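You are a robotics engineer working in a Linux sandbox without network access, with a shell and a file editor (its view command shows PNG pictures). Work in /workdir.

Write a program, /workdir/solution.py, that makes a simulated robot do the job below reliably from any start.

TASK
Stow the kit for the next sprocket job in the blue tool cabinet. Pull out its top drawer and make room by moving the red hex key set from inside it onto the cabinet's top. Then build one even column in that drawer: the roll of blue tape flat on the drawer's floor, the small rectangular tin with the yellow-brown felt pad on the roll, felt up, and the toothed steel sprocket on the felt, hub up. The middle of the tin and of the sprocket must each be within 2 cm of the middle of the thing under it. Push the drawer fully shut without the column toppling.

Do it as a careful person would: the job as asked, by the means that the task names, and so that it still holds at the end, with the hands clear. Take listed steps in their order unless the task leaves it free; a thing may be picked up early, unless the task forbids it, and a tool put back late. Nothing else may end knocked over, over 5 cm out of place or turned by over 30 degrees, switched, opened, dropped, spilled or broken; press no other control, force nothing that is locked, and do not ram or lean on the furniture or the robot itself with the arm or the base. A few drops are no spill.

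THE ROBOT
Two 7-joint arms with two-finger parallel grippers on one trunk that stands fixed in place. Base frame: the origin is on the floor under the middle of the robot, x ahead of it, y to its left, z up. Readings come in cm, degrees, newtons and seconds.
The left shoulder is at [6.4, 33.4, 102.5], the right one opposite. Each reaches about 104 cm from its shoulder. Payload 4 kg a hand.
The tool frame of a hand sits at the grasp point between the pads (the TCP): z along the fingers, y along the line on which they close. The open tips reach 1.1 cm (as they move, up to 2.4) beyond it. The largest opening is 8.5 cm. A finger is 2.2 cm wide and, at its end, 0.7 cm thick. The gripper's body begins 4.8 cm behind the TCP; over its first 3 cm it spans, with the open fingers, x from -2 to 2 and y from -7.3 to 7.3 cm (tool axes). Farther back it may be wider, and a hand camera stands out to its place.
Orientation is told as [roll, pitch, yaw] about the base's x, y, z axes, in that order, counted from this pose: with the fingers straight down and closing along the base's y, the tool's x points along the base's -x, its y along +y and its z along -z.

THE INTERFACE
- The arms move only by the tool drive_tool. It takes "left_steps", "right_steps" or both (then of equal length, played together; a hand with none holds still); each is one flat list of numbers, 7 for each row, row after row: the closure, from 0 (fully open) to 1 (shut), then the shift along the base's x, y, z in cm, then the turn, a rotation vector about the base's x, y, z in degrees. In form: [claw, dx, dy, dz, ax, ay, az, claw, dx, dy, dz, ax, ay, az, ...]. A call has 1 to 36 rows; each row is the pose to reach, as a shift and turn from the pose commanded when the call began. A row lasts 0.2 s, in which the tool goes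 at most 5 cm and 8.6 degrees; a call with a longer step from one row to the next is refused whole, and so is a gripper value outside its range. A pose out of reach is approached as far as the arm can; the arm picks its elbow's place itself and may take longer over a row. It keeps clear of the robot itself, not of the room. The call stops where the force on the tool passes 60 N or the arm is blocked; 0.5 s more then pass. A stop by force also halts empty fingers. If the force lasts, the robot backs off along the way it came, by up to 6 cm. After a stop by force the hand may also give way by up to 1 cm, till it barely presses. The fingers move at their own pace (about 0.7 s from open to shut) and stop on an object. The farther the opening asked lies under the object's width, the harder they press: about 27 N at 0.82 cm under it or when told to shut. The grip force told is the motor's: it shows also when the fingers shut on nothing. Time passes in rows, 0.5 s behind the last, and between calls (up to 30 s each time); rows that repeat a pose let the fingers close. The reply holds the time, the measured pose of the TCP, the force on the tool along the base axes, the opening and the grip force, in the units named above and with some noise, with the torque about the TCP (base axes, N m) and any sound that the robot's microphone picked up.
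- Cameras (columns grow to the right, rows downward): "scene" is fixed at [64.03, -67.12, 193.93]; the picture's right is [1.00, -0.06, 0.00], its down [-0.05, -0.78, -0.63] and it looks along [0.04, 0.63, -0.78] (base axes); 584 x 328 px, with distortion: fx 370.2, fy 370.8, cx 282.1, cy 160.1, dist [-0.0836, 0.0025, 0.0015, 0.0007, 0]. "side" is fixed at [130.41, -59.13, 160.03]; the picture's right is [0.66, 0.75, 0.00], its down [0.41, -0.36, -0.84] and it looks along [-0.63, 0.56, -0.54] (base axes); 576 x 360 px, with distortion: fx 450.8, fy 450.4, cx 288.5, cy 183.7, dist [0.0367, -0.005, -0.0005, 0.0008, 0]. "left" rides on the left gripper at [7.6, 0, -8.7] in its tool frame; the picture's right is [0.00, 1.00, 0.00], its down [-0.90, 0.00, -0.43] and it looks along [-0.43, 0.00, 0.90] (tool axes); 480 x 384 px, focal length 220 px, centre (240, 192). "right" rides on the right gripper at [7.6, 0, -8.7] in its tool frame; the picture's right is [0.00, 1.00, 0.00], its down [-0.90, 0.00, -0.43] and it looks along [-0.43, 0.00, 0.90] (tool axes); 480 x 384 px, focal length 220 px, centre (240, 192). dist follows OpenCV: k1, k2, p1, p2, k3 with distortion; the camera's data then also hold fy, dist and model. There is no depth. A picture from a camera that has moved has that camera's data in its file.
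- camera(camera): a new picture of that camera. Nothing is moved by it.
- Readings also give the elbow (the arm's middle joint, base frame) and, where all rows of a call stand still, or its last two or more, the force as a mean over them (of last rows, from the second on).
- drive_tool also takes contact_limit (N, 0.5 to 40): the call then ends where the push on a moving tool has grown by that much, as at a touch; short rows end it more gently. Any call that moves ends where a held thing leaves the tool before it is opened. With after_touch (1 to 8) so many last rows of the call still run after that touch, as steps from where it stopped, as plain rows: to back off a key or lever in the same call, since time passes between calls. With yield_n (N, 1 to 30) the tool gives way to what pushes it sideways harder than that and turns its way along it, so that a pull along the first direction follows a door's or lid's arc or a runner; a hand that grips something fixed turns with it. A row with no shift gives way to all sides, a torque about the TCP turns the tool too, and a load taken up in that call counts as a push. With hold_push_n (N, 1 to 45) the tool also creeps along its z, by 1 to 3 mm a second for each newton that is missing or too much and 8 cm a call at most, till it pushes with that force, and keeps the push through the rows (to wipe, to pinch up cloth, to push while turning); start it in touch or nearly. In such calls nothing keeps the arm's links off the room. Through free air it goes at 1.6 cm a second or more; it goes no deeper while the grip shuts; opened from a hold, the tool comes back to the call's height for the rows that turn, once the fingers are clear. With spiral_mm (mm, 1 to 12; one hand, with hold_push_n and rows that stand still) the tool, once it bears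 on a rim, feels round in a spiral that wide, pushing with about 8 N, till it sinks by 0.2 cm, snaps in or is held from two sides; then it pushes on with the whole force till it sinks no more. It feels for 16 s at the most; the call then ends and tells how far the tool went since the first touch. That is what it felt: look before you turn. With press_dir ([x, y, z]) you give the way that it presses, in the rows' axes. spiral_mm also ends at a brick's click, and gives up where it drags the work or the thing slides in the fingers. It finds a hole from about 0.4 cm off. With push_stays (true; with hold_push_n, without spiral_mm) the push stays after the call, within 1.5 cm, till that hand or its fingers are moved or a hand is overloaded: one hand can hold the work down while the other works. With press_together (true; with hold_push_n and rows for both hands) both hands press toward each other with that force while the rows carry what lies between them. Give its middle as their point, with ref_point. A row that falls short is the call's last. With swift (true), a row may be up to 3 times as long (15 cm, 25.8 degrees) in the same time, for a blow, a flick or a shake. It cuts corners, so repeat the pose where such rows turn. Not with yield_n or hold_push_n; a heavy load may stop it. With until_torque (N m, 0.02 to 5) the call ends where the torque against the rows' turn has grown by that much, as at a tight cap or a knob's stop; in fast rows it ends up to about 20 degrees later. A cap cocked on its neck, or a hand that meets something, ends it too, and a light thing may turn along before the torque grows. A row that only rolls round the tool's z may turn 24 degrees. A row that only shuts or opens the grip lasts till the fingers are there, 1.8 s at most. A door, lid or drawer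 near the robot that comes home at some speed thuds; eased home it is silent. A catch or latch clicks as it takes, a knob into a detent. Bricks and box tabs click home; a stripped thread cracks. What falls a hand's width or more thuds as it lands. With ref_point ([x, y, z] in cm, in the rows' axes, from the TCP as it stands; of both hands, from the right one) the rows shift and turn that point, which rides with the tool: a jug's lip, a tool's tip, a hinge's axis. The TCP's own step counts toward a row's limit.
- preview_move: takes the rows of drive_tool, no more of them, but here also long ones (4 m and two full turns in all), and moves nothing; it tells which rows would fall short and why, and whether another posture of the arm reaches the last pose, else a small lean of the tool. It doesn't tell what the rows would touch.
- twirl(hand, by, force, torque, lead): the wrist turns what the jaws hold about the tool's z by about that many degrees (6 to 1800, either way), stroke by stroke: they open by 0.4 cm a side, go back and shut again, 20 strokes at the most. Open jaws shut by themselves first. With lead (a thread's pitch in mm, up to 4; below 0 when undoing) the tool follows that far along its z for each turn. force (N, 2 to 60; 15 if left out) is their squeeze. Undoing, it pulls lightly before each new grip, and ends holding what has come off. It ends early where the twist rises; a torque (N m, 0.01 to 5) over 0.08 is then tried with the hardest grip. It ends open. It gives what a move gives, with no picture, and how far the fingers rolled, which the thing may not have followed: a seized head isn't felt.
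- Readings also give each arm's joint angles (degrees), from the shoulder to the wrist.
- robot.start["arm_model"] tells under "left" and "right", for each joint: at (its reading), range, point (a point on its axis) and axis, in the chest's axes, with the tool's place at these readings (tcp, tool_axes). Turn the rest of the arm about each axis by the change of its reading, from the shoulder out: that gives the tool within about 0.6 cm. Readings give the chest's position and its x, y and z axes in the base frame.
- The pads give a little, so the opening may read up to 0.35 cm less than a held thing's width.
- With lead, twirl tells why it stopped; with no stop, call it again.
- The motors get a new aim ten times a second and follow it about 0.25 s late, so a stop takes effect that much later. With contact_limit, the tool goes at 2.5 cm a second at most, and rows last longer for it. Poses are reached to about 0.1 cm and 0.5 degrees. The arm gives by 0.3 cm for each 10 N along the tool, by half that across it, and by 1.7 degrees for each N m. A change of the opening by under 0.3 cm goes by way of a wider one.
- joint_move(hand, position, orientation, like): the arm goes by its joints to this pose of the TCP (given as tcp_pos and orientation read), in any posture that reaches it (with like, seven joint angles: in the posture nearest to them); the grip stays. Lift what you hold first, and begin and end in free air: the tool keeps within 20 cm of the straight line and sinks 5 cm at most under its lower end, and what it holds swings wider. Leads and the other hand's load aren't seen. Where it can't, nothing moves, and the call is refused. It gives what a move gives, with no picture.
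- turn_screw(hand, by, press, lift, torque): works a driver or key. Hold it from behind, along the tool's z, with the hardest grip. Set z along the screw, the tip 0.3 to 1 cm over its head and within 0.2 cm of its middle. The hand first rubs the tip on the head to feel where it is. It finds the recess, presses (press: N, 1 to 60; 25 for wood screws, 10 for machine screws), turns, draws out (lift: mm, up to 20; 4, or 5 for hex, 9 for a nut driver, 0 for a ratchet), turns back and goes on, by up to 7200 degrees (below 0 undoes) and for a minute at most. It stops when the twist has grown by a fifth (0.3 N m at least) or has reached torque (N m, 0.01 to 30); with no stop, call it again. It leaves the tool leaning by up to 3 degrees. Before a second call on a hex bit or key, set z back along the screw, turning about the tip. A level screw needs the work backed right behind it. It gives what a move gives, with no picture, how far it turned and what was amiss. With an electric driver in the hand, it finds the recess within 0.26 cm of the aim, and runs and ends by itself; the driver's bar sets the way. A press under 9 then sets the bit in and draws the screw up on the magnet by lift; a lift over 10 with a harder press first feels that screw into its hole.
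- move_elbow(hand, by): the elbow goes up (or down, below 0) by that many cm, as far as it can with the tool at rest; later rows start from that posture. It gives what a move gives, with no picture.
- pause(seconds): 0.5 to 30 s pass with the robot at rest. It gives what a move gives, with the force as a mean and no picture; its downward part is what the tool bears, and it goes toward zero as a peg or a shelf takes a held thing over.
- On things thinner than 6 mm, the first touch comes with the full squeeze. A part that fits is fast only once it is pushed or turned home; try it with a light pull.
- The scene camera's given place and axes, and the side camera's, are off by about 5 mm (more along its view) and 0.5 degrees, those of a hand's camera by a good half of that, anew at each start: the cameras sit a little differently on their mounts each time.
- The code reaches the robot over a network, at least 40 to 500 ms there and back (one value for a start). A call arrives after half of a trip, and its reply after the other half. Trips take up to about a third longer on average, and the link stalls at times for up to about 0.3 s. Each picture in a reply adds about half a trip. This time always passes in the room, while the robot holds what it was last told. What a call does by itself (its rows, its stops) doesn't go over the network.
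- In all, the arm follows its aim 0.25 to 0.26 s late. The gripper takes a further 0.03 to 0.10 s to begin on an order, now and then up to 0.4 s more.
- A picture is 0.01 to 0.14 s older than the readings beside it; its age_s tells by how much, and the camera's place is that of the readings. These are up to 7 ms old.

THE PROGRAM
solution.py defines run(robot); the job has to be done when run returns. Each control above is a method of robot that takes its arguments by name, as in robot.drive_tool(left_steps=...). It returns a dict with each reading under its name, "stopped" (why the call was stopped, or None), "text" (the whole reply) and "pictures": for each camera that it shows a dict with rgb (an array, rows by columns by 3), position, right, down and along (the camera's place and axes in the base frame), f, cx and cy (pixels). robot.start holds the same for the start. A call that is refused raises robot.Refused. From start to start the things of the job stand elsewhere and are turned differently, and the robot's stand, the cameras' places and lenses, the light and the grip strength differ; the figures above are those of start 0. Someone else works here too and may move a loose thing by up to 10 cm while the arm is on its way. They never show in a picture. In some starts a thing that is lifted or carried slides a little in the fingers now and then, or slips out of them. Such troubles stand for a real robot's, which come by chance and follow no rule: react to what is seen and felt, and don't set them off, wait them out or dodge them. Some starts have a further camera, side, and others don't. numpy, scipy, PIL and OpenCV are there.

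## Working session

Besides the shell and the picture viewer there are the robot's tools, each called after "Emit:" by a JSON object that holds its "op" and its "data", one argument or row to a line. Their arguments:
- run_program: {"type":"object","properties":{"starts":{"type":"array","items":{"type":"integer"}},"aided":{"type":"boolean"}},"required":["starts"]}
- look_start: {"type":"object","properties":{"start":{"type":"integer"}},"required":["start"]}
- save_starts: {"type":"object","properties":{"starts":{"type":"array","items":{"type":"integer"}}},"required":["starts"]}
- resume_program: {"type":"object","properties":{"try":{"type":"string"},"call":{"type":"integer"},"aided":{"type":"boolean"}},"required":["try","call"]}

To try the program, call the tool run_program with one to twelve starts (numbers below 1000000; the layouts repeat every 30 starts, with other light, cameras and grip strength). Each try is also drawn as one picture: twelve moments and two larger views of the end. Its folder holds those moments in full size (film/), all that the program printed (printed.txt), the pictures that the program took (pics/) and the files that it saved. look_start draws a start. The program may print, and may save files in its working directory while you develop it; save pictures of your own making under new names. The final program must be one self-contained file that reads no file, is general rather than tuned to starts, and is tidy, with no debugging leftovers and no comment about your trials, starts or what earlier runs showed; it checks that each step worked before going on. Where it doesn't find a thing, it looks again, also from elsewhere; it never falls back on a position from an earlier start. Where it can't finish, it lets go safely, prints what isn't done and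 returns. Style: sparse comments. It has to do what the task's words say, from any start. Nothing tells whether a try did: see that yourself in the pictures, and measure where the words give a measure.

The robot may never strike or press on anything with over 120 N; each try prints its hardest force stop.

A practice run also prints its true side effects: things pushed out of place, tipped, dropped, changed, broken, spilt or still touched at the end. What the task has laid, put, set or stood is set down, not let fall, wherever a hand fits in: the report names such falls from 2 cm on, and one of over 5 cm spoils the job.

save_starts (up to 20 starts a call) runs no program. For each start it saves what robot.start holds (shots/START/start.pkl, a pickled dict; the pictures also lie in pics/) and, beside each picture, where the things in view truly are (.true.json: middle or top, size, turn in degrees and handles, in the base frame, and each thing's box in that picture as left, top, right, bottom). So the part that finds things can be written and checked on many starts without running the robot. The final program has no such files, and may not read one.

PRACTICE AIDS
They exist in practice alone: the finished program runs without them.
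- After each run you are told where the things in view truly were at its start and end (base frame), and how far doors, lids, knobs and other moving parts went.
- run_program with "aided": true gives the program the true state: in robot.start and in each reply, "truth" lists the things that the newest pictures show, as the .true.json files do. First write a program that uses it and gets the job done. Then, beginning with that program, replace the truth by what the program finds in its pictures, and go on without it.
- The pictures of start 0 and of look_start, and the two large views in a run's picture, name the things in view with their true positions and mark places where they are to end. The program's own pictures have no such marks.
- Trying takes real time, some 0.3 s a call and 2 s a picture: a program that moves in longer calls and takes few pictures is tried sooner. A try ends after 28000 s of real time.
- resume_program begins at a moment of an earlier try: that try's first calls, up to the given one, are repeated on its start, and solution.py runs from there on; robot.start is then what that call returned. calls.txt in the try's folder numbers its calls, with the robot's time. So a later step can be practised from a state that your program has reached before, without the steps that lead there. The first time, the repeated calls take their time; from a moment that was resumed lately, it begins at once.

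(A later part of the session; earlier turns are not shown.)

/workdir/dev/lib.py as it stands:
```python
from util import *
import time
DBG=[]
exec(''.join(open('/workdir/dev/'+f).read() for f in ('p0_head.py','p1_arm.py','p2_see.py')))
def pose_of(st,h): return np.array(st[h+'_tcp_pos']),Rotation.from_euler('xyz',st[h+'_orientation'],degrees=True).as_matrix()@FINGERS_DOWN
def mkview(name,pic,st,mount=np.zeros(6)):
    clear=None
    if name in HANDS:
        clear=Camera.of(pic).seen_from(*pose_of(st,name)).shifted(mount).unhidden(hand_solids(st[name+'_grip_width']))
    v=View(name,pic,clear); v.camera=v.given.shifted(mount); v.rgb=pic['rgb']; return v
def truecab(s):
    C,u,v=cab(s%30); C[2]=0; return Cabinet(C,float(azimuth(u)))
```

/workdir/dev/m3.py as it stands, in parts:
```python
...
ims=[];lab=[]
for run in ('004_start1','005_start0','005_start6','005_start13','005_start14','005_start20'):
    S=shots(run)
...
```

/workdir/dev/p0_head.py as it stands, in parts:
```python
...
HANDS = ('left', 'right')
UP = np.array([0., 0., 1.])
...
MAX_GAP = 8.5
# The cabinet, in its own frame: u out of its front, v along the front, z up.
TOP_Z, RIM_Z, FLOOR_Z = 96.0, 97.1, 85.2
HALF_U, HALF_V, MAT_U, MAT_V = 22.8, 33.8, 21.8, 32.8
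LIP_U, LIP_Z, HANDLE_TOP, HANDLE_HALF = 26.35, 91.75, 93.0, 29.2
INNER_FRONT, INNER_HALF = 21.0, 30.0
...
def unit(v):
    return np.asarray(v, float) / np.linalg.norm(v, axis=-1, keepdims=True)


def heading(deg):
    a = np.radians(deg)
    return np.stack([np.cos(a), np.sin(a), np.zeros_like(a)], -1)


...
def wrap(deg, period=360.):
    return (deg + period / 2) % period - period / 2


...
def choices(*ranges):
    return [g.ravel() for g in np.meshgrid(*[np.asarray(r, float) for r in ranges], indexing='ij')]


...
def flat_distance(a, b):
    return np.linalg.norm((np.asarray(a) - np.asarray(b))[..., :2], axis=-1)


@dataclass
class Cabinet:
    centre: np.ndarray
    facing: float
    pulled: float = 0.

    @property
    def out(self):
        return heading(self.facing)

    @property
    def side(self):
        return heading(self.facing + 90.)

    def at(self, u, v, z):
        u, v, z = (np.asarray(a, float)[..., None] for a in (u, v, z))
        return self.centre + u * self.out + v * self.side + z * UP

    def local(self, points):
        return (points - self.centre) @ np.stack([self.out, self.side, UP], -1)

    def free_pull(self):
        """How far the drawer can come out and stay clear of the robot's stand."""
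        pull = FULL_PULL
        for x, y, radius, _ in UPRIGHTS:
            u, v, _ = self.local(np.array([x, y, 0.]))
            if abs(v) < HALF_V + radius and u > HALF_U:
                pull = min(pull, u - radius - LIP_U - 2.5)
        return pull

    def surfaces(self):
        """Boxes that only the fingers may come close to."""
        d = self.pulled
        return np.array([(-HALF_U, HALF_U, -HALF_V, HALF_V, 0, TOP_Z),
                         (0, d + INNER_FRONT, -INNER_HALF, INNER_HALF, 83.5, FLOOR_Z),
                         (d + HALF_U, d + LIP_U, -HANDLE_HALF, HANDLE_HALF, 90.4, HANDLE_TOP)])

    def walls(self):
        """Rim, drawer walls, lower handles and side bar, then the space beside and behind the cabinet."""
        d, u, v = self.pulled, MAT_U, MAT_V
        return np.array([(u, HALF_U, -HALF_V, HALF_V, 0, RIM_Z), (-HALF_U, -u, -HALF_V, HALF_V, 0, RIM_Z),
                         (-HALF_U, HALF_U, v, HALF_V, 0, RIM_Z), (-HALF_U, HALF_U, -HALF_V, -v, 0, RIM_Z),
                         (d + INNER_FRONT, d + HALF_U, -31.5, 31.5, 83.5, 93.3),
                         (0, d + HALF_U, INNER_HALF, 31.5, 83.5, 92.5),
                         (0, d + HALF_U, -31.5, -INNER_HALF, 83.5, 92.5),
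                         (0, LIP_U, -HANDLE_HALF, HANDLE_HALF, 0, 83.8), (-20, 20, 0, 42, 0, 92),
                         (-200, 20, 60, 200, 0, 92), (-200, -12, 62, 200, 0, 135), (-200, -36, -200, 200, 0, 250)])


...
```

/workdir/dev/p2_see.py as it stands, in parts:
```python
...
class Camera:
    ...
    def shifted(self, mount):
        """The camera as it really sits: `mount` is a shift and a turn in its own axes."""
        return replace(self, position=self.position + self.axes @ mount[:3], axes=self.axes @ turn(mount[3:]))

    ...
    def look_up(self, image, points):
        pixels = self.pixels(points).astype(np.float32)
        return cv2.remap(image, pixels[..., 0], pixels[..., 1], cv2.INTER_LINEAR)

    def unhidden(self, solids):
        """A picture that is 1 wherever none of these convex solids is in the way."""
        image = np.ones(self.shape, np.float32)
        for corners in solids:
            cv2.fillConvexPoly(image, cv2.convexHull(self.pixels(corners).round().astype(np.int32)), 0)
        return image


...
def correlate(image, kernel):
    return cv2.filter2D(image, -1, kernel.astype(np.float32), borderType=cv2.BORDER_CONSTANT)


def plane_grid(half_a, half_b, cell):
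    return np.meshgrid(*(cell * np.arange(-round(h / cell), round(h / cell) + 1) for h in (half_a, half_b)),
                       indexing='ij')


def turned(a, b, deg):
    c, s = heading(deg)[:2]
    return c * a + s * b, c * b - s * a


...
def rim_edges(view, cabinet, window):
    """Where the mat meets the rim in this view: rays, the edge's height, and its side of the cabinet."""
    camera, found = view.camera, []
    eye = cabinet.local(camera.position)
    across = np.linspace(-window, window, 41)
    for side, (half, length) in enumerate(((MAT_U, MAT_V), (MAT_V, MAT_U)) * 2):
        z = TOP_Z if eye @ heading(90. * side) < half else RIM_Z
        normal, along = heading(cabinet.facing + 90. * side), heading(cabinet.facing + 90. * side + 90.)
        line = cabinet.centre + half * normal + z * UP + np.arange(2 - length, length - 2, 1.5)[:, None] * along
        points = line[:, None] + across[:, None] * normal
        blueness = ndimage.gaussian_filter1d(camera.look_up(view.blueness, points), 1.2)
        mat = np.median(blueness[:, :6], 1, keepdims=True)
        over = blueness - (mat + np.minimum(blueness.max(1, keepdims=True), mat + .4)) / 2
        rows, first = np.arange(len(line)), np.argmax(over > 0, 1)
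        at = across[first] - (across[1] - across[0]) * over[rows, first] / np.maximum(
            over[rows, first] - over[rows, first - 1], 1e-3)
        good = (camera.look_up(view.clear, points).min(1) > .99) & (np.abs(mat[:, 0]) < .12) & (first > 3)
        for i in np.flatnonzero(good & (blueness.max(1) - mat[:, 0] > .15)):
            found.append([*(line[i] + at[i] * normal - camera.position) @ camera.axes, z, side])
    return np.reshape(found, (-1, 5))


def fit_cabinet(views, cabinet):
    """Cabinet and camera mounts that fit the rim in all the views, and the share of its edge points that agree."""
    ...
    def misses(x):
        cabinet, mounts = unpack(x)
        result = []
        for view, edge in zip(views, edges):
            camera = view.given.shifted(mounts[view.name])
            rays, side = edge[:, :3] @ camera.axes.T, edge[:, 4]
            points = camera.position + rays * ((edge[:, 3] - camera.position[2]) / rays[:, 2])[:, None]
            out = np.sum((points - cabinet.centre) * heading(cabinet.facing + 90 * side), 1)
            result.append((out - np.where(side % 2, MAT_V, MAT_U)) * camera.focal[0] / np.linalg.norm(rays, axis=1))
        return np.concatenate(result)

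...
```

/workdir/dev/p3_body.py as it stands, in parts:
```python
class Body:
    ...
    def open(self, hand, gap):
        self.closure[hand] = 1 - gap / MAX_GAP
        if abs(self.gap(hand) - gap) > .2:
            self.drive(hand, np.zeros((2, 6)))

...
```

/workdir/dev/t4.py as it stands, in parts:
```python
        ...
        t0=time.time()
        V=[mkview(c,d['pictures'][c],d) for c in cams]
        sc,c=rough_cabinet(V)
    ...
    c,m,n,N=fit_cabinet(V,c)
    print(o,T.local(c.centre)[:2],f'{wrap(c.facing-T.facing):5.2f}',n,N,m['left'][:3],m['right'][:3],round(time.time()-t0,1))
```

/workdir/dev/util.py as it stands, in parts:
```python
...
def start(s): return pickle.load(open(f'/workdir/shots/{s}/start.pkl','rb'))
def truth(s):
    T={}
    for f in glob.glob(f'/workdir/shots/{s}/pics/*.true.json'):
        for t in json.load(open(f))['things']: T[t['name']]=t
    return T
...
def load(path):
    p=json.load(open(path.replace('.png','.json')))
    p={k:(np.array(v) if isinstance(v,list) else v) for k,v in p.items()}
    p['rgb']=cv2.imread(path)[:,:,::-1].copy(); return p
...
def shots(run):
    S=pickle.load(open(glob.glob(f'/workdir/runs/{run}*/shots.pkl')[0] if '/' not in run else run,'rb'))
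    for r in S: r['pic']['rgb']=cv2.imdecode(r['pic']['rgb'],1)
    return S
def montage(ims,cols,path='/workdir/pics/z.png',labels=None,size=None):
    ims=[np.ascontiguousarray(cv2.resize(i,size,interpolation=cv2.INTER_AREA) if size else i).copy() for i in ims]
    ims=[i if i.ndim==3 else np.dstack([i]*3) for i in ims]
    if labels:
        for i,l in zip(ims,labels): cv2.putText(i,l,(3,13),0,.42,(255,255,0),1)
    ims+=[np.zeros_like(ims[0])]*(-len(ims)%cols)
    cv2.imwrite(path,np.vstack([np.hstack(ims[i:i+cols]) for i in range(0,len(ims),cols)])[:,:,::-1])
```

```bash
cd /workdir/dev && cat > t5.py <<'E'
from lib import *
runs={'004_start1':1,'005_start0':0,'005_start6':6,'005_start13':13,'005_start14':14,'005_start20':20}
data=[]
for run,s in runs.items():
    T=truecab(s); S=shots(run); d=start(s)
    V=[mkview(c,d['pictures'][c],d) for c in HANDS]+[mkview(r['cam'],r['pic'],r['state']) for r in S if r['cam'] in HANDS and r['tag'].split()[0] in('hover','near','after','opened','front')]
    c,m,n,N=fit_cabinet(V,T)
    print(s,T.local(c.centre)[:2],f'{wrap(c.facing-T.facing):5.2f}',n,N,m['left'],m['right'])
    for v in V: data.append((s,T,v,rim_edges(v,c,1.5)))
keys=sorted({(s,v.name) for s,T,v,e in data})
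def res(x,full=False):
    half=x[:4]; out=[]; info=[]
    for s,T,v,e in data:
        k=keys.index((s,v.name)); cam=v.given.shifted(x[8+6*k:14+6*k]*np.array([.3,.3,.6,.3,.3,.3]))
        rays=e[:,:3]@cam.axes.T; side=e[:,4].astype(int); inner=e[:,3]==TOP_Z
        z=np.where(inner,x[4],x[5])
        P=cam.position+rays*((z-cam.position[2])/rays[:,2])[:,None]
        o=np.sum((P-T.centre)*heading(T.facing+90*side),1)
        r=(o-half[side]-x[6]*~inner)*220/np.linalg.norm(rays,axis=1)-x[7]
        ray=(P-cam.position); sl=np.sum(ray*heading(T.facing+90*side),1)/-ray[:,2]
        out.append(r); info.append(np.c_[side,inner,sl,np.linalg.norm(rays,axis=1),r])
    r=np.concatenate(out)
    if full: return np.vstack(info)
    return np.r_[r/np.sqrt(1+abs(r))/2,x[8:]]
x=optimize.least_squares(res,np.r_[21.8,32.8,21.8,32.8,96,97.1,0,0,np.zeros(6*len(keys))]).x
print(x[:8]); 
for k,key in enumerate(keys): print(key,x[8+6*k:14+6*k]*np.array([.3,.3,.6,.3,.3,.3]))
I=res(x,True); print(np.std(I[:,4]),np.median(abs(I[:,4])))
import matplotlib; matplotlib.use('Agg'); import matplotlib.pyplot as P
f,a=P.subplots(2,2,figsize=(12,7))
for k in range(4): J=I[I[:,0]==k]; a.flat[k].scatter(J[:,2],J[:,4]*J[:,3]/220,c=J[:,3],s=4); a.flat[k].set_ylim(-.6,.6); a.flat[k].grid()
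P.savefig('/workdir/pics/z.png')
E
python3 t5.py
```

```text
1 [0.18 0.14] -0.11 239 280 [-0.23  0.02  0.06  0.16 -0.2  -0.15] [-0.08  0.04  0.2   0.41 -0.21  0.1 ]
0 [ 0.23 -0.07] -0.43 254 281 [ 0.12  0.27  0.2   0.   -0.1   0.13] [-0.11  0.33  0.19 -0.47  0.29 -0.13]
6 [ 0.41 -0.19]  0.01 243 265 [ 0.01 -0.03  0.69  0.06  0.3   0.29] [ 0.11  0.08 -0.22 -0.17  0.05 -0.18]
13 [0.07 0.16]  0.01 245 293 [-0.37  0.09 -0.05  0.18 -0.31 -0.19] [ 0.3   0.39 -0.38 -0.02 -0.42  0.11]
14 [0.11 0.16]  0.15 143 227 [-0.35  0.1   0.03  0.23 -0.3  -0.29] [ 0.29  0.18 -0.41  0.09 -0.17 -0.08]
20 [0.08 0.05] -0.00 300 349 [ 0.13  0.06 -0.64 -0.18 -0.02 -0.  ] [ 0.02  0.34  0.86 -0.02 -0.36  0.08]
[22.04 33.1  22.21 33.13 95.81 96.48  0.01 -0.32]
(0, 'left') [ 0.03  0.15 -0.2   0.16  0.04 -0.1 ]
(0, 'right') [ 0.05  0.05  0.41 -0.31  0.15 -0.37]
(1, 'left') [ 0.05 -0.09  0.19  0.19  0.02 -0.2 ]
(1, 'right') [-0.24 -0.14  0.37  0.17 -0.04  0.13]
(6, 'left') [ 0.14 -0.29  0.61  0.14  0.02  0.23]
(6, 'right') [ 0.04 -0.02  0.07 -0.09 -0.02 -0.19]
(13, 'left') [-0.03 -0.05  0.15  0.19 -0.05 -0.22]
(13, 'right') [ 0.12  0.12 -0.6  -0.18 -0.15  0.15]
(14, 'left') [-0.02 -0.05  0.15  0.22 -0.06 -0.29]
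(14, 'right') [ 0.09 -0.01 -0.41  0.07  0.06 -0.12]
(20, 'left') [ 0.09 -0.19 -0.16  0.05 -0.02  0.03]
(20, 'right') [-0.19  0.16  0.83 -0.14 -0.15  0.11]
0.7481061138097781 0.26565915429071874Traceback (most recent call last):
  File "/workdir/dev/t5.py", line 29, in <module>
    import matplotlib; matplotlib.use('Agg'); import matplotlib.pyplot as P
    ^^^^^^^^^^^^^^^^^
ModuleNotFoundError: No module named 'matplotlib'
```

```bash
cd /workdir/dev && python3 - <<'E'
s=open('t5.py').read()
s=s[:s.index('import matplotlib')]
s+='''
im=np.full((800,1400,3),255,np.uint8)
for sd,inner,sl,dist,r in I:
    off=(r+x[7])*dist/220+x[int(sd)]-(21.8 if sd%2==0 else 32.8)+x[6]*(1-inner)+((x[4] if inner else x[5])-96)*sl
    ox,oy=350+700*(int(sd)%2),200+400*(int(sd)//2)
    cv2.circle(im,(int(ox+sl*150),int(oy-off*200)),1,(int(min(255,dist*4)),0,int(max(0,255-dist*4))),-1)
for ox in (350,1050):
  for oy in (200,600):
    for k in range(-2,3): cv2.line(im,(ox+150*k,oy-180),(ox+150*k,oy+180),(0,200,0) if k else (0,0,0)); cv2.line(im,(ox-320,oy+k*100),(ox+320,oy+k*100),(0,200,0) if k else (0,0,0))
cv2.imwrite('/workdir/pics/z.png',im)
'''
open('t5.py','w').write(s)
E
python3 t5.py >/dev/null
```

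```text
(no output)
```

View /workdir/pics/z.png

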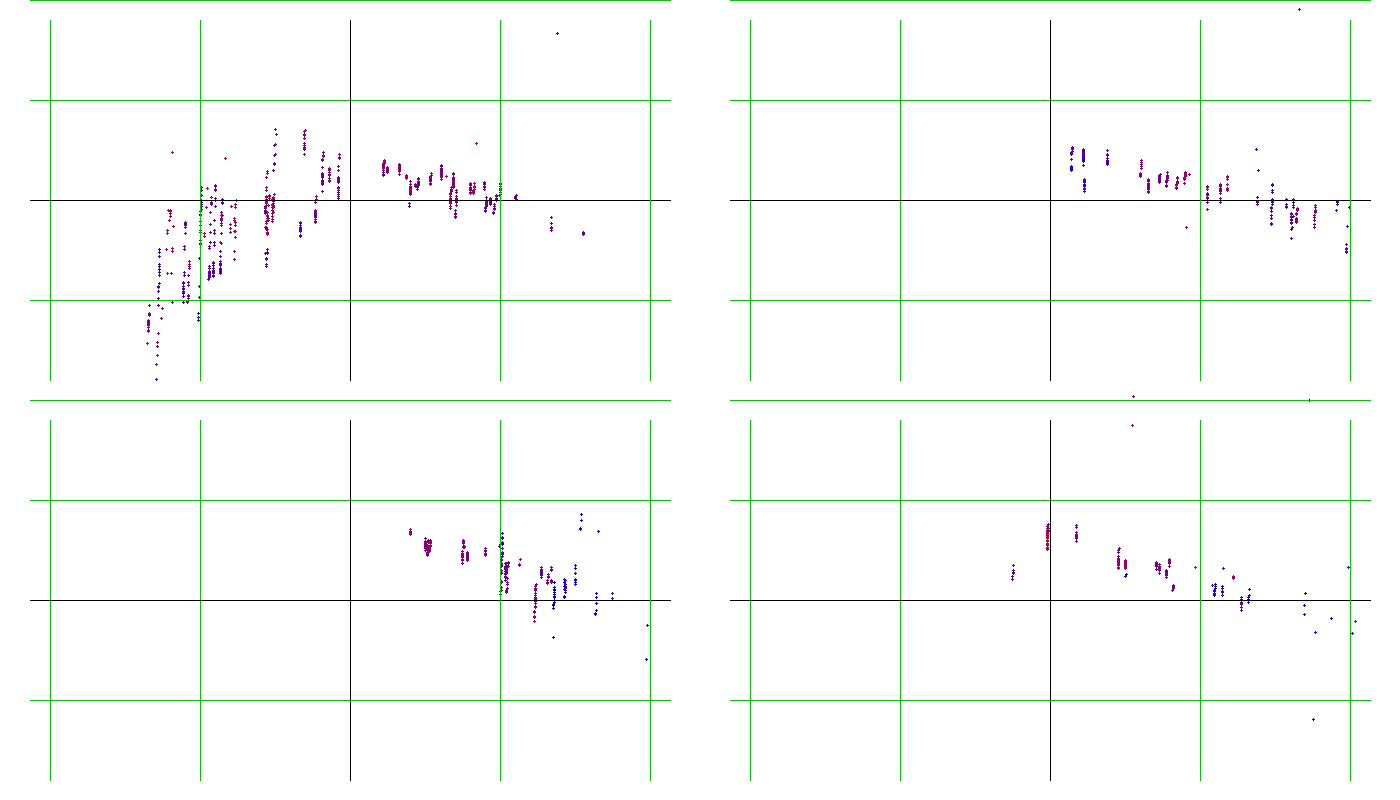

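```bash
cd /workdir/dev && python3 - <<'E'
s=open('p0_head.py').read()
s=s.replace("TOP_Z, RIM_Z, FLOOR_Z = 96.0, 97.1, 85.2","TOP_Z, RIM_Z, FLOOR_Z, FRONT_TOP = 96.0, 96.7, 85.2, 93.3").replace("22.8, 33.8, 21.8, 32.8","22.8, 33.8, 22.1, 33.1")
s=s.replace("(d + INNER_FRONT, d + HALF_U, -31.5, 31.5, 83.5, 93.3)","(d + INNER_FRONT, d + HALF_U, -31.5, 31.5, 83.5, FRONT_TOP)")
s=s.replace('''    def surfaces(self):''','''    def shows(self, points, eye):
        """Whether the points can be seen from `eye`, past the top and the walls of the drawer."""
        points, eye = self.local(points), self.local(eye)

        def crossing(z):
            share = (z - points[..., 2:]) / np.maximum(eye[..., 2:] - points[..., 2:], 1e-3)
            return np.moveaxis(points + share * (eye - points), -1, 0)[:2]

        (u, v), (u_rim, _) = crossing(FRONT_TOP), crossing(RIM_Z)
        through = (np.minimum(u, u_rim) > HALF_U + .3) & (u < self.pulled + INNER_FRONT - .3) & (abs(v) < INNER_HALF)
        return (points[..., 2] > FRONT_TOP) | through

    def surfaces(self):''')
open('p0_head.py','w').write(s)
s=open('p2_see.py').read()
s=s.replace("z = TOP_Z if eye @ heading(90. * side) < half else RIM_Z","z = (TOP_Z if eye @ heading(90. * side) < half else RIM_Z) - .2")
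s=s.replace("* camera.focal[0] / np.linalg.norm(rays, axis=1))","* camera.focal[0] / np.linalg.norm(rays, axis=1) + .3)")
open('p2_see.py','w').write(s)
E
cat > t6.py <<'E'
from lib import *
runs={'004_start1':1,'005_start0':0,'005_start6':6,'005_start13':13,'005_start14':14,'005_start20':20}
out=[]
for run,s in runs.items():
    T=truecab(s); S=[r for r in shots(run) if r['cam'] in HANDS]; d=start(s)
    V=[mkview(c,d['pictures'][c],d) for c in HANDS]+[mkview(r['cam'],r['pic'],r['state']) for r in S if r['tag'].split()[0] in('hover','near','after','opened','front')]
    c,m,n,N=fit_cabinet(V,T)
    print(s,T.local(c.centre)[:2],f'{wrap(c.facing-T.facing):5.2f}',n,N,m['left'],m['right'])
    out.append((run,s,m))
pickle.dump(out,open('mounts.pkl','wb'))
# radial profiles
ims=[]
for run,s,m in out:
    S=shots(run)
    for tag,name,h in (('near tape roll','masking tape',2.5),('near felt tin','oiled felt pad',1.9),('near sprocket','timing sprocket',1.2),('near hex key set','hex key set',2.8)):
        r=[r for r in S if r['tag']==tag][0]; v=mkview(r['cam'],r['pic'],r['state'],m[r['cam']])
        t=[t for t in r['truth'] if t['name']==name][0]
        C=np.r_[t['centre'][:2],t['foot_top_z'][0]+h]
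        sl=(C-v.camera.position)/(v.camera.position[2]-C[2])
        if 'tape' in tag:
            rr=np.arange(3,7,.02); a=np.arange(0,360,5.)
            f=v.camera.look_up(v.blue,C+rr[None,:,None]*heading(a)[:,None]); ok=v.camera.look_up(v.clear,C+rr[None,:,None]*heading(a)[:,None]).min(1)>.9
            ri=rr[np.argmax(f>.5,1)]; ro=rr[::-1][np.argmax(f[:,::-1]>.5,1)]
            A=np.c_[np.ones(len(a)),heading(a)[:,:2]]; far=ok&(heading(a)@sl>0)
            print(s,'tape',np.linalg.lstsq(A[ok],ri[ok],rcond=None)[0],np.median(ro[far]),'slope',sl[:2])
        elif 'sprocket' in tag:
            rr=np.arange(1,5,.2); a=np.arange(0,360,1.)
            f=v.camera.look_up(v.light,C+rr[None,:,None]*heading(a)[:,None]); F=abs(np.fft.rfft(f,axis=0))/180
            n=10+np.argmax(F[10:30].sum(1)); print(s,'spr',n,F[n,9:],'mean',f.mean(0))
        else:
            g=np.arange(-6,6,.02); f=v.yellow if 'tin' in tag else v.red; o=''
            for k in (0,90):
                w=np.linspace(-2,2,41)
                p=v.camera.look_up(f,C+g[None,:,None]*heading(t['yaw']+k)+w[:,None,None]*heading(t['yaw']+k+90))
                p=p.max(0) if k==0 and 'hex' in tag else p.mean(0)
                o+=f"{g[np.flatnonzero(np.diff(p>.5))]} sl {sl@heading(t['yaw']+k):.2f} | "
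            print(s,tag[5:],o)
E
python3 t6.py | sort -k2,2 -s
```

```text
6 [ 0.08 -0.08]  0.02 259 267 [ 0.14 -0.16  0.65  0.2   0.09  0.21] [ 0.03 -0.04  0.12 -0.07 -0.03 -0.19]
0 [-0.05 -0.  ] -0.20 281 290 [ 0.11  0.18 -0.16  0.2  -0.04 -0.05] [ 0.07  0.14  0.4  -0.26  0.17 -0.29]
13 [-0.06  0.03] -0.00 296 311 [-0.06 -0.05  0.15  0.2  -0.08 -0.22] [ 0.16  0.16 -0.6  -0.14 -0.18  0.12]
1 [-0.08 -0.09] -0.12 271 282 [ 0.05 -0.07  0.15  0.15  0.02 -0.16] [-0.19 -0.18  0.38  0.16 -0.08  0.14]
20 [-0.09  0.04] -0.07 349 358 [ 0.08 -0.22 -0.24 -0.01 -0.02  0.03] [-0.09  0.2   0.82 -0.1  -0.26  0.13]
14 [-0.15 -0.  ] -0.01 210 233 [-0.08 -0.02  0.13  0.21 -0.1  -0.28] [ 0.19 -0.01 -0.42  0.08 -0.   -0.08]
1 felt tin [-3.94  3.58] sl 0.38 | [-2.72  2.82] sl 0.02 | 
0 felt tin [-3.84  3.8 ] sl -0.06 | [-2.72  2.94] sl 0.01 | 
6 felt tin [-3.8  3.8] sl 0.64 | [-2.74  2.82] sl -0.03 | 
13 felt tin [-3.84  3.8 ] sl -0.04 | [-2.88  2.78] sl 0.01 | 
14 felt tin [-3.56  4.  ] sl -0.61 | [-2.94  2.62] sl 0.03 | 
20 felt tin [-3.72  3.78] sl 0.06 | [-2.74  2.78] sl -0.00 | 
1 hex key set [-4.88  5.76] sl -0.67 | [-2.   -1.42  1.04  1.62] sl 0.00 | 
0 hex key set [-5.62  4.82] sl 0.61 | [-1.74 -1.3   1.14  1.38] sl 0.02 | 
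6 hex key set [-5.54  5.1 ] sl 0.65 | [-1.8  -1.26  1.16  1.8 ] sl -0.01 | 
13 hex key set [-5.7   4.92] sl 0.61 | [-1.76 -1.26  1.2   1.78] sl -0.01 | 
14 hex key set [-4.88  5.68] sl -0.63 | [-1.98 -1.44  1.    1.54] sl 0.02 | 
20 hex key set [-5.02  5.58] sl -0.63 | [-1.86 -1.3   1.14  1.74] sl -0.01 | 
1 spr 21 [0.01 0.01 0.01 0.04 0.14 0.27 0.35 0.25 0.08 0.01 0.  ] mean [3.54 3.66 3.84 3.93 4.05 4.2  4.36 4.48 4.66 4.87 5.06 5.26 5.28 5.16 4.97 4.7  4.44 4.29 4.28 4.32]
0 spr 20 [0.01 0.   0.   0.12 0.26 0.36 0.21 0.06 0.05 0.01 0.01] mean [3.99 4.09 4.31 4.44 4.55 4.67 4.82 4.93 5.05 5.27 5.4  5.52 5.48 5.37 5.22 4.98 4.83 4.73 4.72 4.75]
6 spr 21 [0.   0.   0.   0.01 0.2  0.52 0.6  0.27 0.01 0.   0.01] mean [3.42 3.62 3.77 3.93 3.97 4.02 4.07 4.27 4.54 4.67 4.79 4.91 5.05 5.   4.77 4.58 4.32 4.21 4.27 4.32]
13 spr 21 [0.01 0.01 0.   0.   0.22 0.65 0.69 0.36 0.   0.   0.  ] mean [3.62 3.61 3.72 3.96 4.11 4.39 4.48 4.5  4.83 5.04 5.31 5.35 5.37 5.24 4.91 4.73 4.49 4.33 4.37 4.4 ]
14 spr 21 [0.01 0.01 0.   0.01 0.23 0.51 0.55 0.28 0.02 0.   0.  ] mean [3.84 3.85 3.96 4.1  4.21 4.43 4.57 4.63 4.92 5.11 5.37 5.41 5.42 5.26 4.99 4.81 4.59 4.46 4.48 4.51]
20 spr 21 [0.   0.   0.   0.01 0.33 0.66 0.64 0.19 0.   0.   0.  ] mean [4.   3.93 3.88 3.82 4.57 4.59 4.6  4.6  4.9  5.39 5.38 5.36 5.35 5.13 4.84 4.67 4.38 4.29 4.3  4.31]
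1 tape [ 4.11  0.2  -0.03] 5.560000000000002 slope [-0.72 -0.2 ]
0 tape [ 4.17 -0.04  0.06] 5.560000000000002 slope [-0.11  0.43]
6 tape [ 4.11 -0.05  0.11] 5.530000000000003 slope [ 0.03 -0.31]
13 tape [4.14 0.09 0.05] 5.580000000000002 slope [-0.69 -0.16]
14 tape [ 4.09  0.18 -0.06] 5.780000000000003 slope [-0.19 -0.67]
20 tape [4.11 0.01 0.08] 5.480000000000002 slope [-0.14 -0.71]
```

```bash
cd /workdir/dev && cat > p2b_find.py <<'E'


def solid(thing, margin=0.):
    """Corners of a convex solid round the thing."""
    kind = KINDS[thing.name]
    if kind.half:
        a, b = choices(*[(-h - margin, h + margin) for h in kind.half])
        outline = a[:, None] * heading(thing.yaw) + b[:, None] * heading(thing.yaw + 90)
    else:
        outline = (kind.radius + margin) * heading(np.arange(0, 360, 20.))
    return np.concatenate([thing.pos + outline + z * UP for z in (0, kind.height)])


def pattern(name, a, b, lean):
    """Where the thing's colour shows from above, and where it must not. `lean` leads from its top to its foot."""
    def swept(distance, reach):
        return np.min([distance(a - s * lean[0], b - s * lean[1]) for s in np.linspace(0, reach, 6)], 0)

    if name == TAPE:
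        r, outside = np.hypot(a, b), swept(np.hypot, 1) - KINDS[TAPE].radius
        return (outside < 0) & (r > 4.1), (outside > 0) & (outside < 1) | (r > 2.5) & (r < 4.1)
    if name == TIN:
        outside = np.maximum(np.abs(a) - 3.8, np.abs(b) - 2.8)
        return outside < 0, (outside > 0) & (outside < 1.2)

    def plate(middle):
        return lambda a, b: np.maximum(np.abs(a + 0 * b) - 5.1, np.abs(b - middle) - .3)

    near, far = (plate(np.copysign(1.5, side * lean[1] + side * 1e-9)) for side in (1, -1))
    a = a + 0
    red = (swept(near, .85) < 0) | (swept(far, .1) < 0)
    outside = swept(lambda a, b: np.maximum(np.abs(a) - 5.1, np.abs(b) - 1.8), 1)
    return red, (outside > .1) & (outside < 1.1) | (np.abs(b) < .7) & (np.abs(a) < 2.5)


def tooth_match(light, seen, cell):
    """How plainly a ring of teeth shows round each cell, and how much of that ring is in sight."""
    a, b = plane_grid(4.6, 4.6, cell)
    ring = np.exp(-((np.hypot(a, b) - 3.87) / .27) ** 2)
    wave = TEETH * np.arctan2(b, a)
    smooth = [cv2.GaussianBlur(image, (0, 0), .5 / cell) for image in (light * seen, seen)]
    detail = (light - smooth[0] / np.maximum(smooth[1], .01)) * seen
    strength = np.hypot(correlate(detail, ring * np.cos(wave)), correlate(detail, ring * np.sin(wave))) / ring.sum()
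    return strength, correlate(seen, ring) / ring.sum()


class Patch:
    """A level patch of the room as one view shows it, in cells along the cabinet's axes."""

    def __init__(self, view, cabinet, middle, half, cell, covers=()):
        self.view, self.cabinet, self.cell = view, cabinet, cell
        self.a, self.b = plane_grid(half[0] + 9, half[1] + 9, cell)
        self.points = middle + self.a[..., None] * cabinet.out + self.b[..., None] * cabinet.side
        self.inside = (np.abs(self.a) <= half[0]) & (np.abs(self.b) <= half[1])
        eye = view.camera.position
        clear = view.clear * view.camera.unhidden([solid(thing, .2) for thing in covers])
        self.seen = view.camera.look_up(clear, self.points) * cabinet.shows(self.points, eye)
        self.slope = (cabinet.local(middle) - cabinet.local(eye))[:2] / (eye[2] - middle[2])

    def peak(self, fit):
        fit = np.where(self.inside, fit, -np.inf)
        return np.unravel_index(np.argmax(fit), fit.shape)

    def best(self, name, yaws):
        """The place and turn at which the thing fits this patch best."""
        kind = KINDS[name]
        image = self.view.camera.look_up(getattr(self.view, kind.colour), self.points)
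        if name == SPROCKET:
            strength, share = tooth_match(image, self.seen, self.cell)
            i = self.peak(strength)
            return Thing(name, self.points[i] - kind.face * UP, 0., 6 * strength[i] / max(share[i], .3), share[i])
        grid = plane_grid(8.5, 8.5, self.cell)
        lean = -kind.face * self.slope / (1 + kind.face / (self.view.camera.position[2] - self.points[0, 0, 2]))
        shown, found = image * self.seen, []
        for yaw in yaws:
            turn_by = yaw - self.cabinet.facing
            colour, border = pattern(name, *turned(*grid, turn_by), turned(*lean, turn_by))
            fit = correlate(shown, 2. * colour - .5 * border) - correlate(self.seen, .9 * colour)
            fit = cv2.GaussianBlur(fit, (0, 0), 1.2)
            i = self.peak(fit)
            found.append((fit[i], i, yaw, colour, border))
        _, i, yaw, colour, border = max(found, key=lambda entry: entry[0])
        window = tuple(slice(j - n // 2, j + n // 2 + 1) for j, n in zip(i, colour.shape))
        within, round_it = (shown[window][mask].sum() / max(self.seen[window][mask].sum(), 1) for mask in (colour, border))
        return Thing(name, self.points[i] - kind.face * UP, yaw, within - round_it, self.seen[window][colour].mean())


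def detect(view, cabinet, name, middle, half, covers=()):
    """The best match for the thing with its underside level with `middle`, within `half` of that."""
    kind = KINDS[name]
    lift = kind.face * UP
    yaws = np.arange(0, 180, 12.) if kind.half else (0.,)
    thing = Patch(view, cabinet, middle + lift, half, .2 if name == SPROCKET else .4, covers).best(name, yaws)
    for reach, cell, steps in ((2.5, .2, np.arange(-12, 13, 4)), (.5, .1, np.arange(-3, 4, 1.5))):
        yaws = thing.yaw + steps if kind.half else yaws
        thing = Patch(view, cabinet, thing.pos + lift, (reach, reach), cell, covers).best(name, yaws)
    return thing
E
python3 - <<'E'
s=open('/workdir/dev/p0_head.py').read()
a=s.index('@dataclass\nclass Thing')
s=s[:a]+'''@dataclass
class Thing:
    name: str
    pos: np.ndarray    # middle of its underside
    yaw: float = 0.
    match: float = 0.  # how well it fitted the picture
    seen: float = 0.   # the share of it that was in sight


@dataclass(frozen=True)
class Kind:
    radius: float
    height: float
    half: tuple = None  # half length and width, unless it is round
    colour: str = None  # what it is told by in a view
    face: float = 0.    # height of that over its underside
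    grip: float = 0.    # width between the pads when held
    gap: float = 0.     # opening for taking and letting go
    tips: float = 0.    # height of the fingertips over its underside


TAPE, TIN, SPROCKET, KEYS, OTHER = 'tape roll', 'felt tin', 'sprocket', 'hex key set', 'other'
KINDS = {TAPE: Kind(5.6, 2.5, None, 'blue', 2.4, 1.8, 4.8, .5),
         TIN: Kind(5.7, 1.9, (4.5, 3.5), 'yellow', 1.6, 7., MAX_GAP, .35),
         SPROCKET: Kind(4.2, 2.4, None, 'light', 1., 4.7, 7.4, 1.2),
         KEYS: Kind(5.5, 2.8, (5.25, 1.8), 'red', 2.6, 3.6, 6.4, .45),
         OTHER: Kind(1.8, 3.)}
TAPE_WALL_MIDDLE, TEETH = 4.7, 21
'''
open('/workdir/dev/p0_head.py','w').write(s)
E
sed -i "s/'p2_see.py')/'p2_see.py','p2b_find.py')/" lib.py
cat >> lib.py <<'E'
NAMES={'masking tape':TAPE,'oiled felt pad':TIN,'timing sprocket':SPROCKET,'hex key set':KEYS,'socket':OTHER}
def true_things(truth):
    return {NAMES[t['name']]:Thing(NAMES[t['name']],np.r_[t['centre'][:2],t['foot_top_z'][0]],t['yaw'],t['tilt']) for t in truth or [] if t['name'] in NAMES}
E
cat > t7.py <<'E'
from lib import *
rows=[]
for run,s,m in pickle.load(open('mounts.pkl','rb')):
    T=truecab(s); T.pulled=T.free_pull()
    for r in shots(run):
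        if r['cam'] not in HANDS or r['tag'] in('front','opened'): continue
        v=mkview(r['cam'],r['pic'],r['state'],m[r['cam']]); TT=true_things(r['truth'])
        tag,name=r['tag'].split(' ',1)
        if name not in TT: continue
        t=TT[name]; t0=time.time()
        f=detect(v,T,name,t.pos+[3,-2,0],(8,8))
        e=f.pos-t.pos; sl=(t.pos-v.camera.position)[:2]/(v.camera.position[2]-t.pos[2])
        rows.append((name,tag,s,np.linalg.norm(e),e[:2]@unit(sl),np.linalg.norm(sl),wrap(f.yaw-t.yaw,180) if KINDS[name].half else 0,f.match,f.seen,time.time()-t0))
for n in (TAPE,TIN,SPROCKET,KEYS):
  for tag in('hover','near','held','over','low','after'):
    R=np.array([r[3:] for r in rows if r[0]==n and r[1]==tag])
    if len(R): print(n[:5],tag[:4],'err',R[:,0],'along',R[:,1],'yaw',abs(R[:,3]).max().round(1),'m',R[:,4],'seen',R[:,5].min().round(2),R[:,6].mean().round(2))
E
python3 t7.py
```

```text
Traceback (most recent call last):
  File "/workdir/dev/t7.py", line 8, in <module>
    tag,name=r['tag'].split(' ',1)
    ^^^^^^^^
ValueError: not enough values to unpack (expected 2, got 1)
```

```bash
cd /workdir/dev && sed -i "s/r\['tag'\] in('front','opened')/' ' not in r['tag']/" t7.py && python3 t7.py
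```

```text
tape  hove err [0.2  0.2  0.04 0.11 0.3  0.1 ] along [0.2  0.19 0.04 0.11 0.28 0.1 ] yaw 0.0 m [0.83 0.72 0.89 0.84 0.76 0.82] seen 0.95 0.04
tape  near err [0.1  0.29 0.1  0.25 0.39 0.16] along [0.06 0.28 0.09 0.25 0.33 0.15] yaw 0.0 m [0.75 0.65 0.84 0.75 0.72 0.72] seen 0.85 0.04
tape  held err [0.96 0.87 0.11 1.06 1.13 1.31] along [0.96 0.8  0.01 1.04 1.13 1.29] yaw 0.0 m [0.67 0.5  0.77 0.67 0.67 0.61] seen 0.61 0.04
tape  over err [0.84 0.6  0.11 0.96 1.32 1.46] along [0.82 0.59 0.01 0.95 1.31 1.46] yaw 0.0 m [0.62 0.72 0.84 0.64 0.56 0.51] seen 0.6 0.04
tape  low err [0.96 0.48 0.11 0.96 1.04 1.18] along [0.96 0.45 0.01 0.95 1.04 1.15] yaw 0.0 m [0.67 0.61 0.84 0.7  0.7  0.61] seen 0.61 0.04
tape  afte err [0.11 0.2  0.04 0.11 0.25 0.1 ] along [0.11 0.19 0.04 0.11 0.2  0.1 ] yaw 0.0 m [0.83 0.89 0.89 0.83 0.84 0.81] seen 0.96 0.04
felt  hove err [0.17 0.13 0.11 0.06 0.16 0.14] along [-0.11  0.02  0.1  -0.06 -0.08  0.1 ] yaw 1.0 m [0.96 0.96 0.96 0.95 0.97 0.96] seen 1.0 0.12
felt  near err [0.04 0.13 0.19 0.06 0.16 0.04] along [-0.01 -0.01  0.19  0.06 -0.08  0.02] yaw 1.0 m [0.96 0.94 0.95 0.94 0.96 0.97] seen 1.0 0.12
felt  held err [0.17 0.06 0.19 0.1  0.1  0.11] along [-0.11  0.05  0.19 -0.07  0.01 -0.04] yaw 1.0 m [0.96 0.9  0.89 0.89 0.91 0.95] seen 0.99 0.12
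felt  over err [0.17 0.16 0.19 0.1  0.1  0.06] along [-0.12  0.12  0.19 -0.04  0.01 -0.06] yaw 1.0 m [0.93 0.91 0.9  0.91 0.93 0.95] seen 0.98 0.12
felt  low err [0.04 0.16 0.28 0.1  0.2  0.04] along [-0.01  0.11  0.28 -0.04  0.14  0.02] yaw 1.0 m [0.92 0.89 0.88 0.89 0.9  0.95] seen 0.99 0.12
felt  afte err [0.17 0.16 0.19 0.1  0.16 0.14] along [-0.12 -0.12  0.19  0.02 -0.08  0.1 ] yaw 1.0 m [0.97 0.96 0.97 0.96 0.97 0.97] seen 1.0 0.13
sproc hove err [0.11 0.21 0.19 0.04 0.14 0.04] along [-0.09 -0.08  0.13 -0.03 -0.11  0.03] yaw 0.0 m [1.22 1.36 1.5  1.55 1.44 1.56] seen 1.0 0.05
sproc near err [0.17 0.21 0.19 0.04 0.16 0.04] along [-0.07 -0.08  0.13 -0.03 -0.04 -0.03] yaw 0.0 m [1.42 1.34 1.45 1.72 1.59 1.63] seen 1.0 0.05
sproc held err [0.11 0.21 0.19 0.04 0.24 0.11] along [-0.09 -0.08  0.13 -0.03  0.03 -0.11] yaw 0.0 m [1.23 1.09 1.36 1.43 1.34 1.23] seen 0.56 0.05
sproc over err [0.17 0.21 0.33 0.1  0.24 0.04] along [-0.07 -0.08  0.26  0.04  0.03 -0.02] yaw 0.0 m [1.02 0.96 1.2  1.08 1.03 0.8 ] seen 0.56 0.05
sproc low err [0.17 0.11 0.25 0.1  0.16 0.11] along [-0.07 -0.02  0.23  0.04 -0.04 -0.11] yaw 0.0 m [0.85 0.69 1.01 0.92 0.95 0.43] seen 0.56 0.05
sproc afte err [0.11 0.21 0.25 0.04 0.16 0.11] along [-0.09 -0.08  0.23 -0.03 -0.06  0.1 ] yaw 0.0 m [0.66 0.8  0.8  0.78 0.63 0.72] seen 1.0 0.05
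hex k hove err [ 0.17 17.74 17.43  0.21 17.67  0.16] along [ -0.02 -17.44 -17.35  -0.21  10.97   0.16] yaw 82.5 m [0.81 0.   0.   0.78 0.   0.84] seen 0.0 0.18
hex k near err [14.65 17.81 17.12 15.77 17.09 14.49] along [  9.5  -17.5  -16.78   8.7   10.68   9.11] yaw 81.5 m [0. 0. 0. 0. 0. 0.] seen 0.0 0.18
hex k held err [13.16 17.06 17.4  10.7  14.51 10.22] along [ 10.07 -16.75 -17.28   9.46   8.99   9.11] yaw 82.0 m [0.   0.   0.   0.73 0.   0.62] seen 0.0 0.16
hex k over err [13.73 16.81 15.54 10.24 13.62 14.04] along [ 11.43 -16.56 -15.52   8.96   8.08  11.24] yaw 85.0 m [0.   0.   0.   0.65 0.   0.  ] seen 0.0 0.17
hex k low err [14.49] along [10.94] yaw 1.5 m [0.] seen 0.0 0.2
hex k afte err [ 0.14 17.74 17.31  0.11 16.86  0.16] along [  0.07 -17.44 -17.2   -0.11  11.03   0.16] yaw 84.5 m [0.78 0.   0.   0.8  0.   0.85] seen 0.0 0.16
```

```bash
cd /workdir/dev && cat > p2b_find.py <<'E'


def solid(thing, margin=0.):
    """Corners of a convex solid round the thing."""
    kind = KINDS[thing.name]
    if kind.half:
        a, b = choices(*[(-h - margin, h + margin) for h in kind.half])
        outline = a[:, None] * heading(thing.yaw) + b[:, None] * heading(thing.yaw + 90)
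    else:
        outline = (kind.radius + margin) * heading(np.arange(0, 360, 20.))
    return np.concatenate([thing.pos + outline + z * UP for z in (0, kind.height)])


def pattern(name, a, b):
    """Where the thing's colour must show and where it must not; a, b follow each ray from its face to its foot."""
    if name == TAPE:
        r = np.hypot(a, b)
        outside = r.min(0) - KINDS[TAPE].radius
        return (outside < 0) & (r[0] > 4.1), (outside > 0) & (outside < 1) | (r[0] > 2.5) & (r[0] < 4.1)
    a, b = np.abs(a), np.abs(b)
    if name == TIN:
        outside = np.maximum(a[0] - 3.8, b[0] - 2.8)
        return outside < 0, (outside > 0) & (outside < 1.2)
    outside = np.maximum(a - 5.1, b - 1.8).min(0)
    plates = (a < np.linspace(5.1, 4.5, len(a))[:, None, None]) & (np.abs(b - 1.5) < .3)
    between = (b[0] < 1.2) & (a[0] < 5.1)
    return plates.any(0) & ~between, (outside > .1) & (outside < 1.1) | (b[0] < .7) & (a[0] < 2.5)


def tooth_match(light, seen, cell):
    """How plainly a ring of teeth shows round each cell, and how much of that ring is in sight."""
    a, b = plane_grid(4.6, 4.6, cell)
    ring = np.exp(-((np.hypot(a, b) - 3.87) / .27) ** 2)
    wave = TEETH * np.arctan2(b, a)
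    smooth = [cv2.GaussianBlur(image, (0, 0), .5 / cell) for image in (light * seen, seen)]
    detail = (light - smooth[0] / np.maximum(smooth[1], .01)) * seen
    strength = np.hypot(correlate(detail, ring * np.cos(wave)), correlate(detail, ring * np.sin(wave))) / ring.sum()
    return strength, correlate(seen, ring) / ring.sum()


class Patch:
    """A level patch of the room as one view shows it, in cells along the cabinet's axes."""

    def __init__(self, view, cabinet, middle, half, cell, covers=()):
        self.view, self.cabinet, self.cell = view, cabinet, cell
        a, b = plane_grid(half[0] + 9, half[1] + 9, cell)
        self.points = middle + a[..., None] * cabinet.out + b[..., None] * cabinet.side
        self.inside = (np.abs(a) <= half[0]) & (np.abs(b) <= half[1])
        clear = view.clear * view.camera.unhidden([solid(thing, .2) for thing in covers])
        self.seen = view.camera.look_up(clear, self.points) * cabinet.shows(self.points, view.camera.position)
        self.eye = cabinet.local(view.camera.position) - cabinet.local(middle)

    def peak(self, fit):
        return np.unravel_index(np.argmax(np.where(self.inside, fit, -np.inf)), fit.shape)

    def best(self, name, yaws, strict):
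        """The place and turn at which the thing fits best; if strict, missing colour counts against it."""
        kind = KINDS[name]
        image = self.view.camera.look_up(getattr(self.view, kind.colour), self.points)
        if name == SPROCKET:
            strength, share = tooth_match(image, self.seen, self.cell)
            i = self.peak(strength)
            return Thing(name, self.points[i] - kind.face * UP, 0., 6 * strength[i] / max(share[i], .3), share[i])
        depth = np.linspace(0, kind.face, 7)[:, None, None] / self.eye[2]
        a, b = (x + (x - eye) * depth for x, eye in zip(plane_grid(8.5, 8.5, self.cell), self.eye))
        shown, found = image * self.seen, []
        for yaw in yaws:
            colour, border = pattern(name, *turned(a, b, yaw - self.cabinet.facing))
            fit = correlate(shown, 2. * colour - .5 * border)
            fit = cv2.GaussianBlur(fit - correlate(self.seen, .9 * colour) if strict else fit, (0, 0), 1.2)
            i = self.peak(fit)
            found.append((fit[i], i, yaw, colour, border))
        _, i, yaw, colour, border = max(found, key=lambda entry: entry[0])
        window = tuple(slice(j - n // 2, j + n // 2 + 1) for j, n in zip(i, colour.shape))
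        within, round_it = (shown[window][mask].sum() / max(self.seen[window][mask].sum(), 1) for mask in (colour, border))
        return Thing(name, self.points[i] - kind.face * UP, yaw, within - round_it, self.seen[window][colour].mean())


def detect(view, cabinet, name, middle, half, covers=()):
    """The best match for the thing with its underside level with `middle`, within `half` of that."""
    kind = KINDS[name]
    lift = kind.face * UP
    yaws = np.arange(0, 180, 10.) if kind.half else (0.,)
    thing = Patch(view, cabinet, middle + lift, half, .2 if name == SPROCKET else .3, covers).best(name, yaws, False)
    for reach, cell, steps in ((2.5, .2, np.arange(-12, 13, 3)), (.5, .1, np.arange(-2, 3))):
        yaws = thing.yaw + steps if kind.half else yaws
        thing = Patch(view, cabinet, thing.pos + lift, (reach, reach), cell, covers).best(name, yaws, True)
    return thing
E
python3 t7.py | grep -v '^felt\|^spro'
```

```text
tape  hove err [0.04 0.11 0.16 0.06 0.14 0.04] along [-0.02 -0.02 -0.16  0.03  0.06  0.01] yaw 0.0 m [0.88 0.74 0.88 0.88 0.81 0.93] seen 0.95 0.03
tape  near err [0.17 0.11 0.13 0.11 0.14 0.04] along [-0.16  0.01 -0.12 -0.11  0.06  0.01] yaw 0.0 m [0.93 0.79 0.93 0.92 0.88 0.95] seen 0.83 0.03
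tape  held err [0.21 0.06 0.16 0.11 0.14 0.06] along [-0.2   0.06 -0.13 -0.11  0.06 -0.04] yaw 0.0 m [0.94 0.64 0.89 0.91 0.93 0.89] seen 0.62 0.03
tape  over err [0.21 0.06 0.13 0.11 0.24 0.04] along [-0.2   0.06 -0.12 -0.11  0.11  0.01] yaw 0.0 m [0.87 0.91 0.95 0.86 0.82 0.74] seen 0.62 0.03
tape  low err [0.11 0.04 0.06 0.11 0.24 0.13] along [-0.11 -0.03 -0.05 -0.11  0.11 -0.12] yaw 0.0 m [0.95 0.78 0.94 0.95 0.93 0.9 ] seen 0.62 0.03
tape  afte err [0.11 0.06 0.06 0.04 0.14 0.04] along [-0.11  0.05 -0.06 -0.02  0.06  0.01] yaw 0.0 m [0.89 0.9  0.9  0.9  0.9  0.93] seen 0.95 0.03
hex k hove err [0.17 0.25 0.11 0.31 0.25 0.04] along [-0.02 -0.25  0.11 -0.31 -0.2   0.02] yaw 0.0 m [0.82 0.68 0.82 0.81 0.73 0.86] seen 1.0 0.14
hex k near err [0.31 0.25 0.04 0.31 0.26 0.04] along [-0.25 -0.25 -0.03 -0.31 -0.09  0.02] yaw 0.0 m [0.89 0.58 0.89 0.78 0.75 0.9 ] seen 1.0 0.13
hex k held err [1.74 0.25 0.11 0.43 2.71 0.83] along [ 0.47 -0.25 -0.1  -0.42  1.37 -0.1 ] yaw 49.0 m [0.26 0.72 0.83 0.81 0.28 0.31] seen 0.27 0.13
hex k over err [1.61 0.34 0.11 0.21 2.8  0.83] along [ 0.58 -0.32 -0.1  -0.21  1.35 -0.1 ] yaw 50.0 m [0.26 0.69 0.85 0.79 0.25 0.31] seen 0.27 0.12
hex k low err [1.67] along [0.54] yaw 48.0 m [0.26] seen 0.37 0.13
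hex k afte err [0.31 0.21 0.13 0.21 0.25 0.04] along [-0.29 -0.18 -0.03 -0.21 -0.2   0.02] yaw 0.0 m [0.8  0.62 0.83 0.82 0.56 0.86] seen 1.0 0.13
```

```bash
cd /workdir/dev && cat >> p2b_find.py <<'E'


def strangers(view, cabinet, known):
    """Anything else that stands on the cabinet's top, and a test of which places the view would have shown it at."""
    patch = Patch(view, cabinet, cabinet.at(0, 0, TOP_Z + 1.8), (MAT_U, MAT_V), .25, known, margin=.9)
    eye = view.camera.position
    for z in (TOP_Z, RIM_Z):
        u, v, _ = cabinet.local(eye + (patch.points - eye) * (eye[2] - z) / patch.eye[2]).transpose(2, 0, 1)
        patch.seen *= (np.abs(u) < MAT_U - .6) & (np.abs(v) < MAT_V - .6)
    seen = cv2.erode((patch.seen > .99).astype(np.float32), np.ones((3, 3)))
    light = view.camera.look_up(view.light, patch.points)
    mat = cv2.GaussianBlur(light * seen, (0, 0), 4) / np.maximum(cv2.GaussianBlur(seen, (0, 0), 4), .01)
    odd = cv2.GaussianBlur(np.abs(light - mat) * seen, (0, 0), 3)
    return odd, seen, patch
E
sed -i 's/def __init__(self, view, cabinet, middle, half, cell, covers=()):/def __init__(self, view, cabinet, middle, half, cell, covers=(), margin=.2):/; s/solid(thing, .2) for thing in covers/solid(thing, margin) for thing in covers/' p2b_find.py
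cat > t8.py <<'E'
from lib import *
ims=[];lab=[]
for run,s,m in pickle.load(open('mounts.pkl','rb')):
    T=truecab(s); T.pulled=T.free_pull(); TT=true_things(truth(s).values()); o=[]
    for r in shots(run):
        TT.update(true_things(r['truth']))
        if r['cam'] not in HANDS or r['tag'].split()[0] not in ('hover','near','after'): continue
        v=mkview(r['cam'],r['pic'],r['state'],m[r['cam']])
        odd,seen,p=strangers(v,T,[t for n,t in TT.items() if n!=OTHER])
        near=flat_distance(p.points,TT[OTHER].pos)
        sv=seen[near<1.5].mean()
        o.append(f"{odd[near<1.5].max():.2f}({sv:.1f})/{odd[near>5].max():.2f}" if sv>0 else f"-/{odd[near>5].max():.2f}")
        if (sv>.5 or odd[near>5].max()>.07) and len(ims)<24:
            im=v.camera.look_up(v.rgb,p.points).copy(); im[seen<.5]//=3; im[...,0]=np.maximum(im[...,0],np.clip(odd*1500-60,0,255)); ims.append(im); lab.append(f"{s} {r['tag']} {o[-1]}")
    print(s,*o)
montage(ims,5,labels=lab)
E
python3 t8.py
```

```text
1 -/0.20 -/0.00 0.35(1.0)/0.12 0.22(1.0)/0.04 -/0.04 -/0.00 -/0.15 -/0.15 -/0.00 0.26(1.0)/0.18 -/0.21 -/0.02Traceback (most recent call last):
  File "/workdir/dev/t8.py", line 10, in <module>
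    near=flat_distance(p.points,TT[OTHER].pos)
                                ~~^^^^^^^
KeyError: 'other'
```

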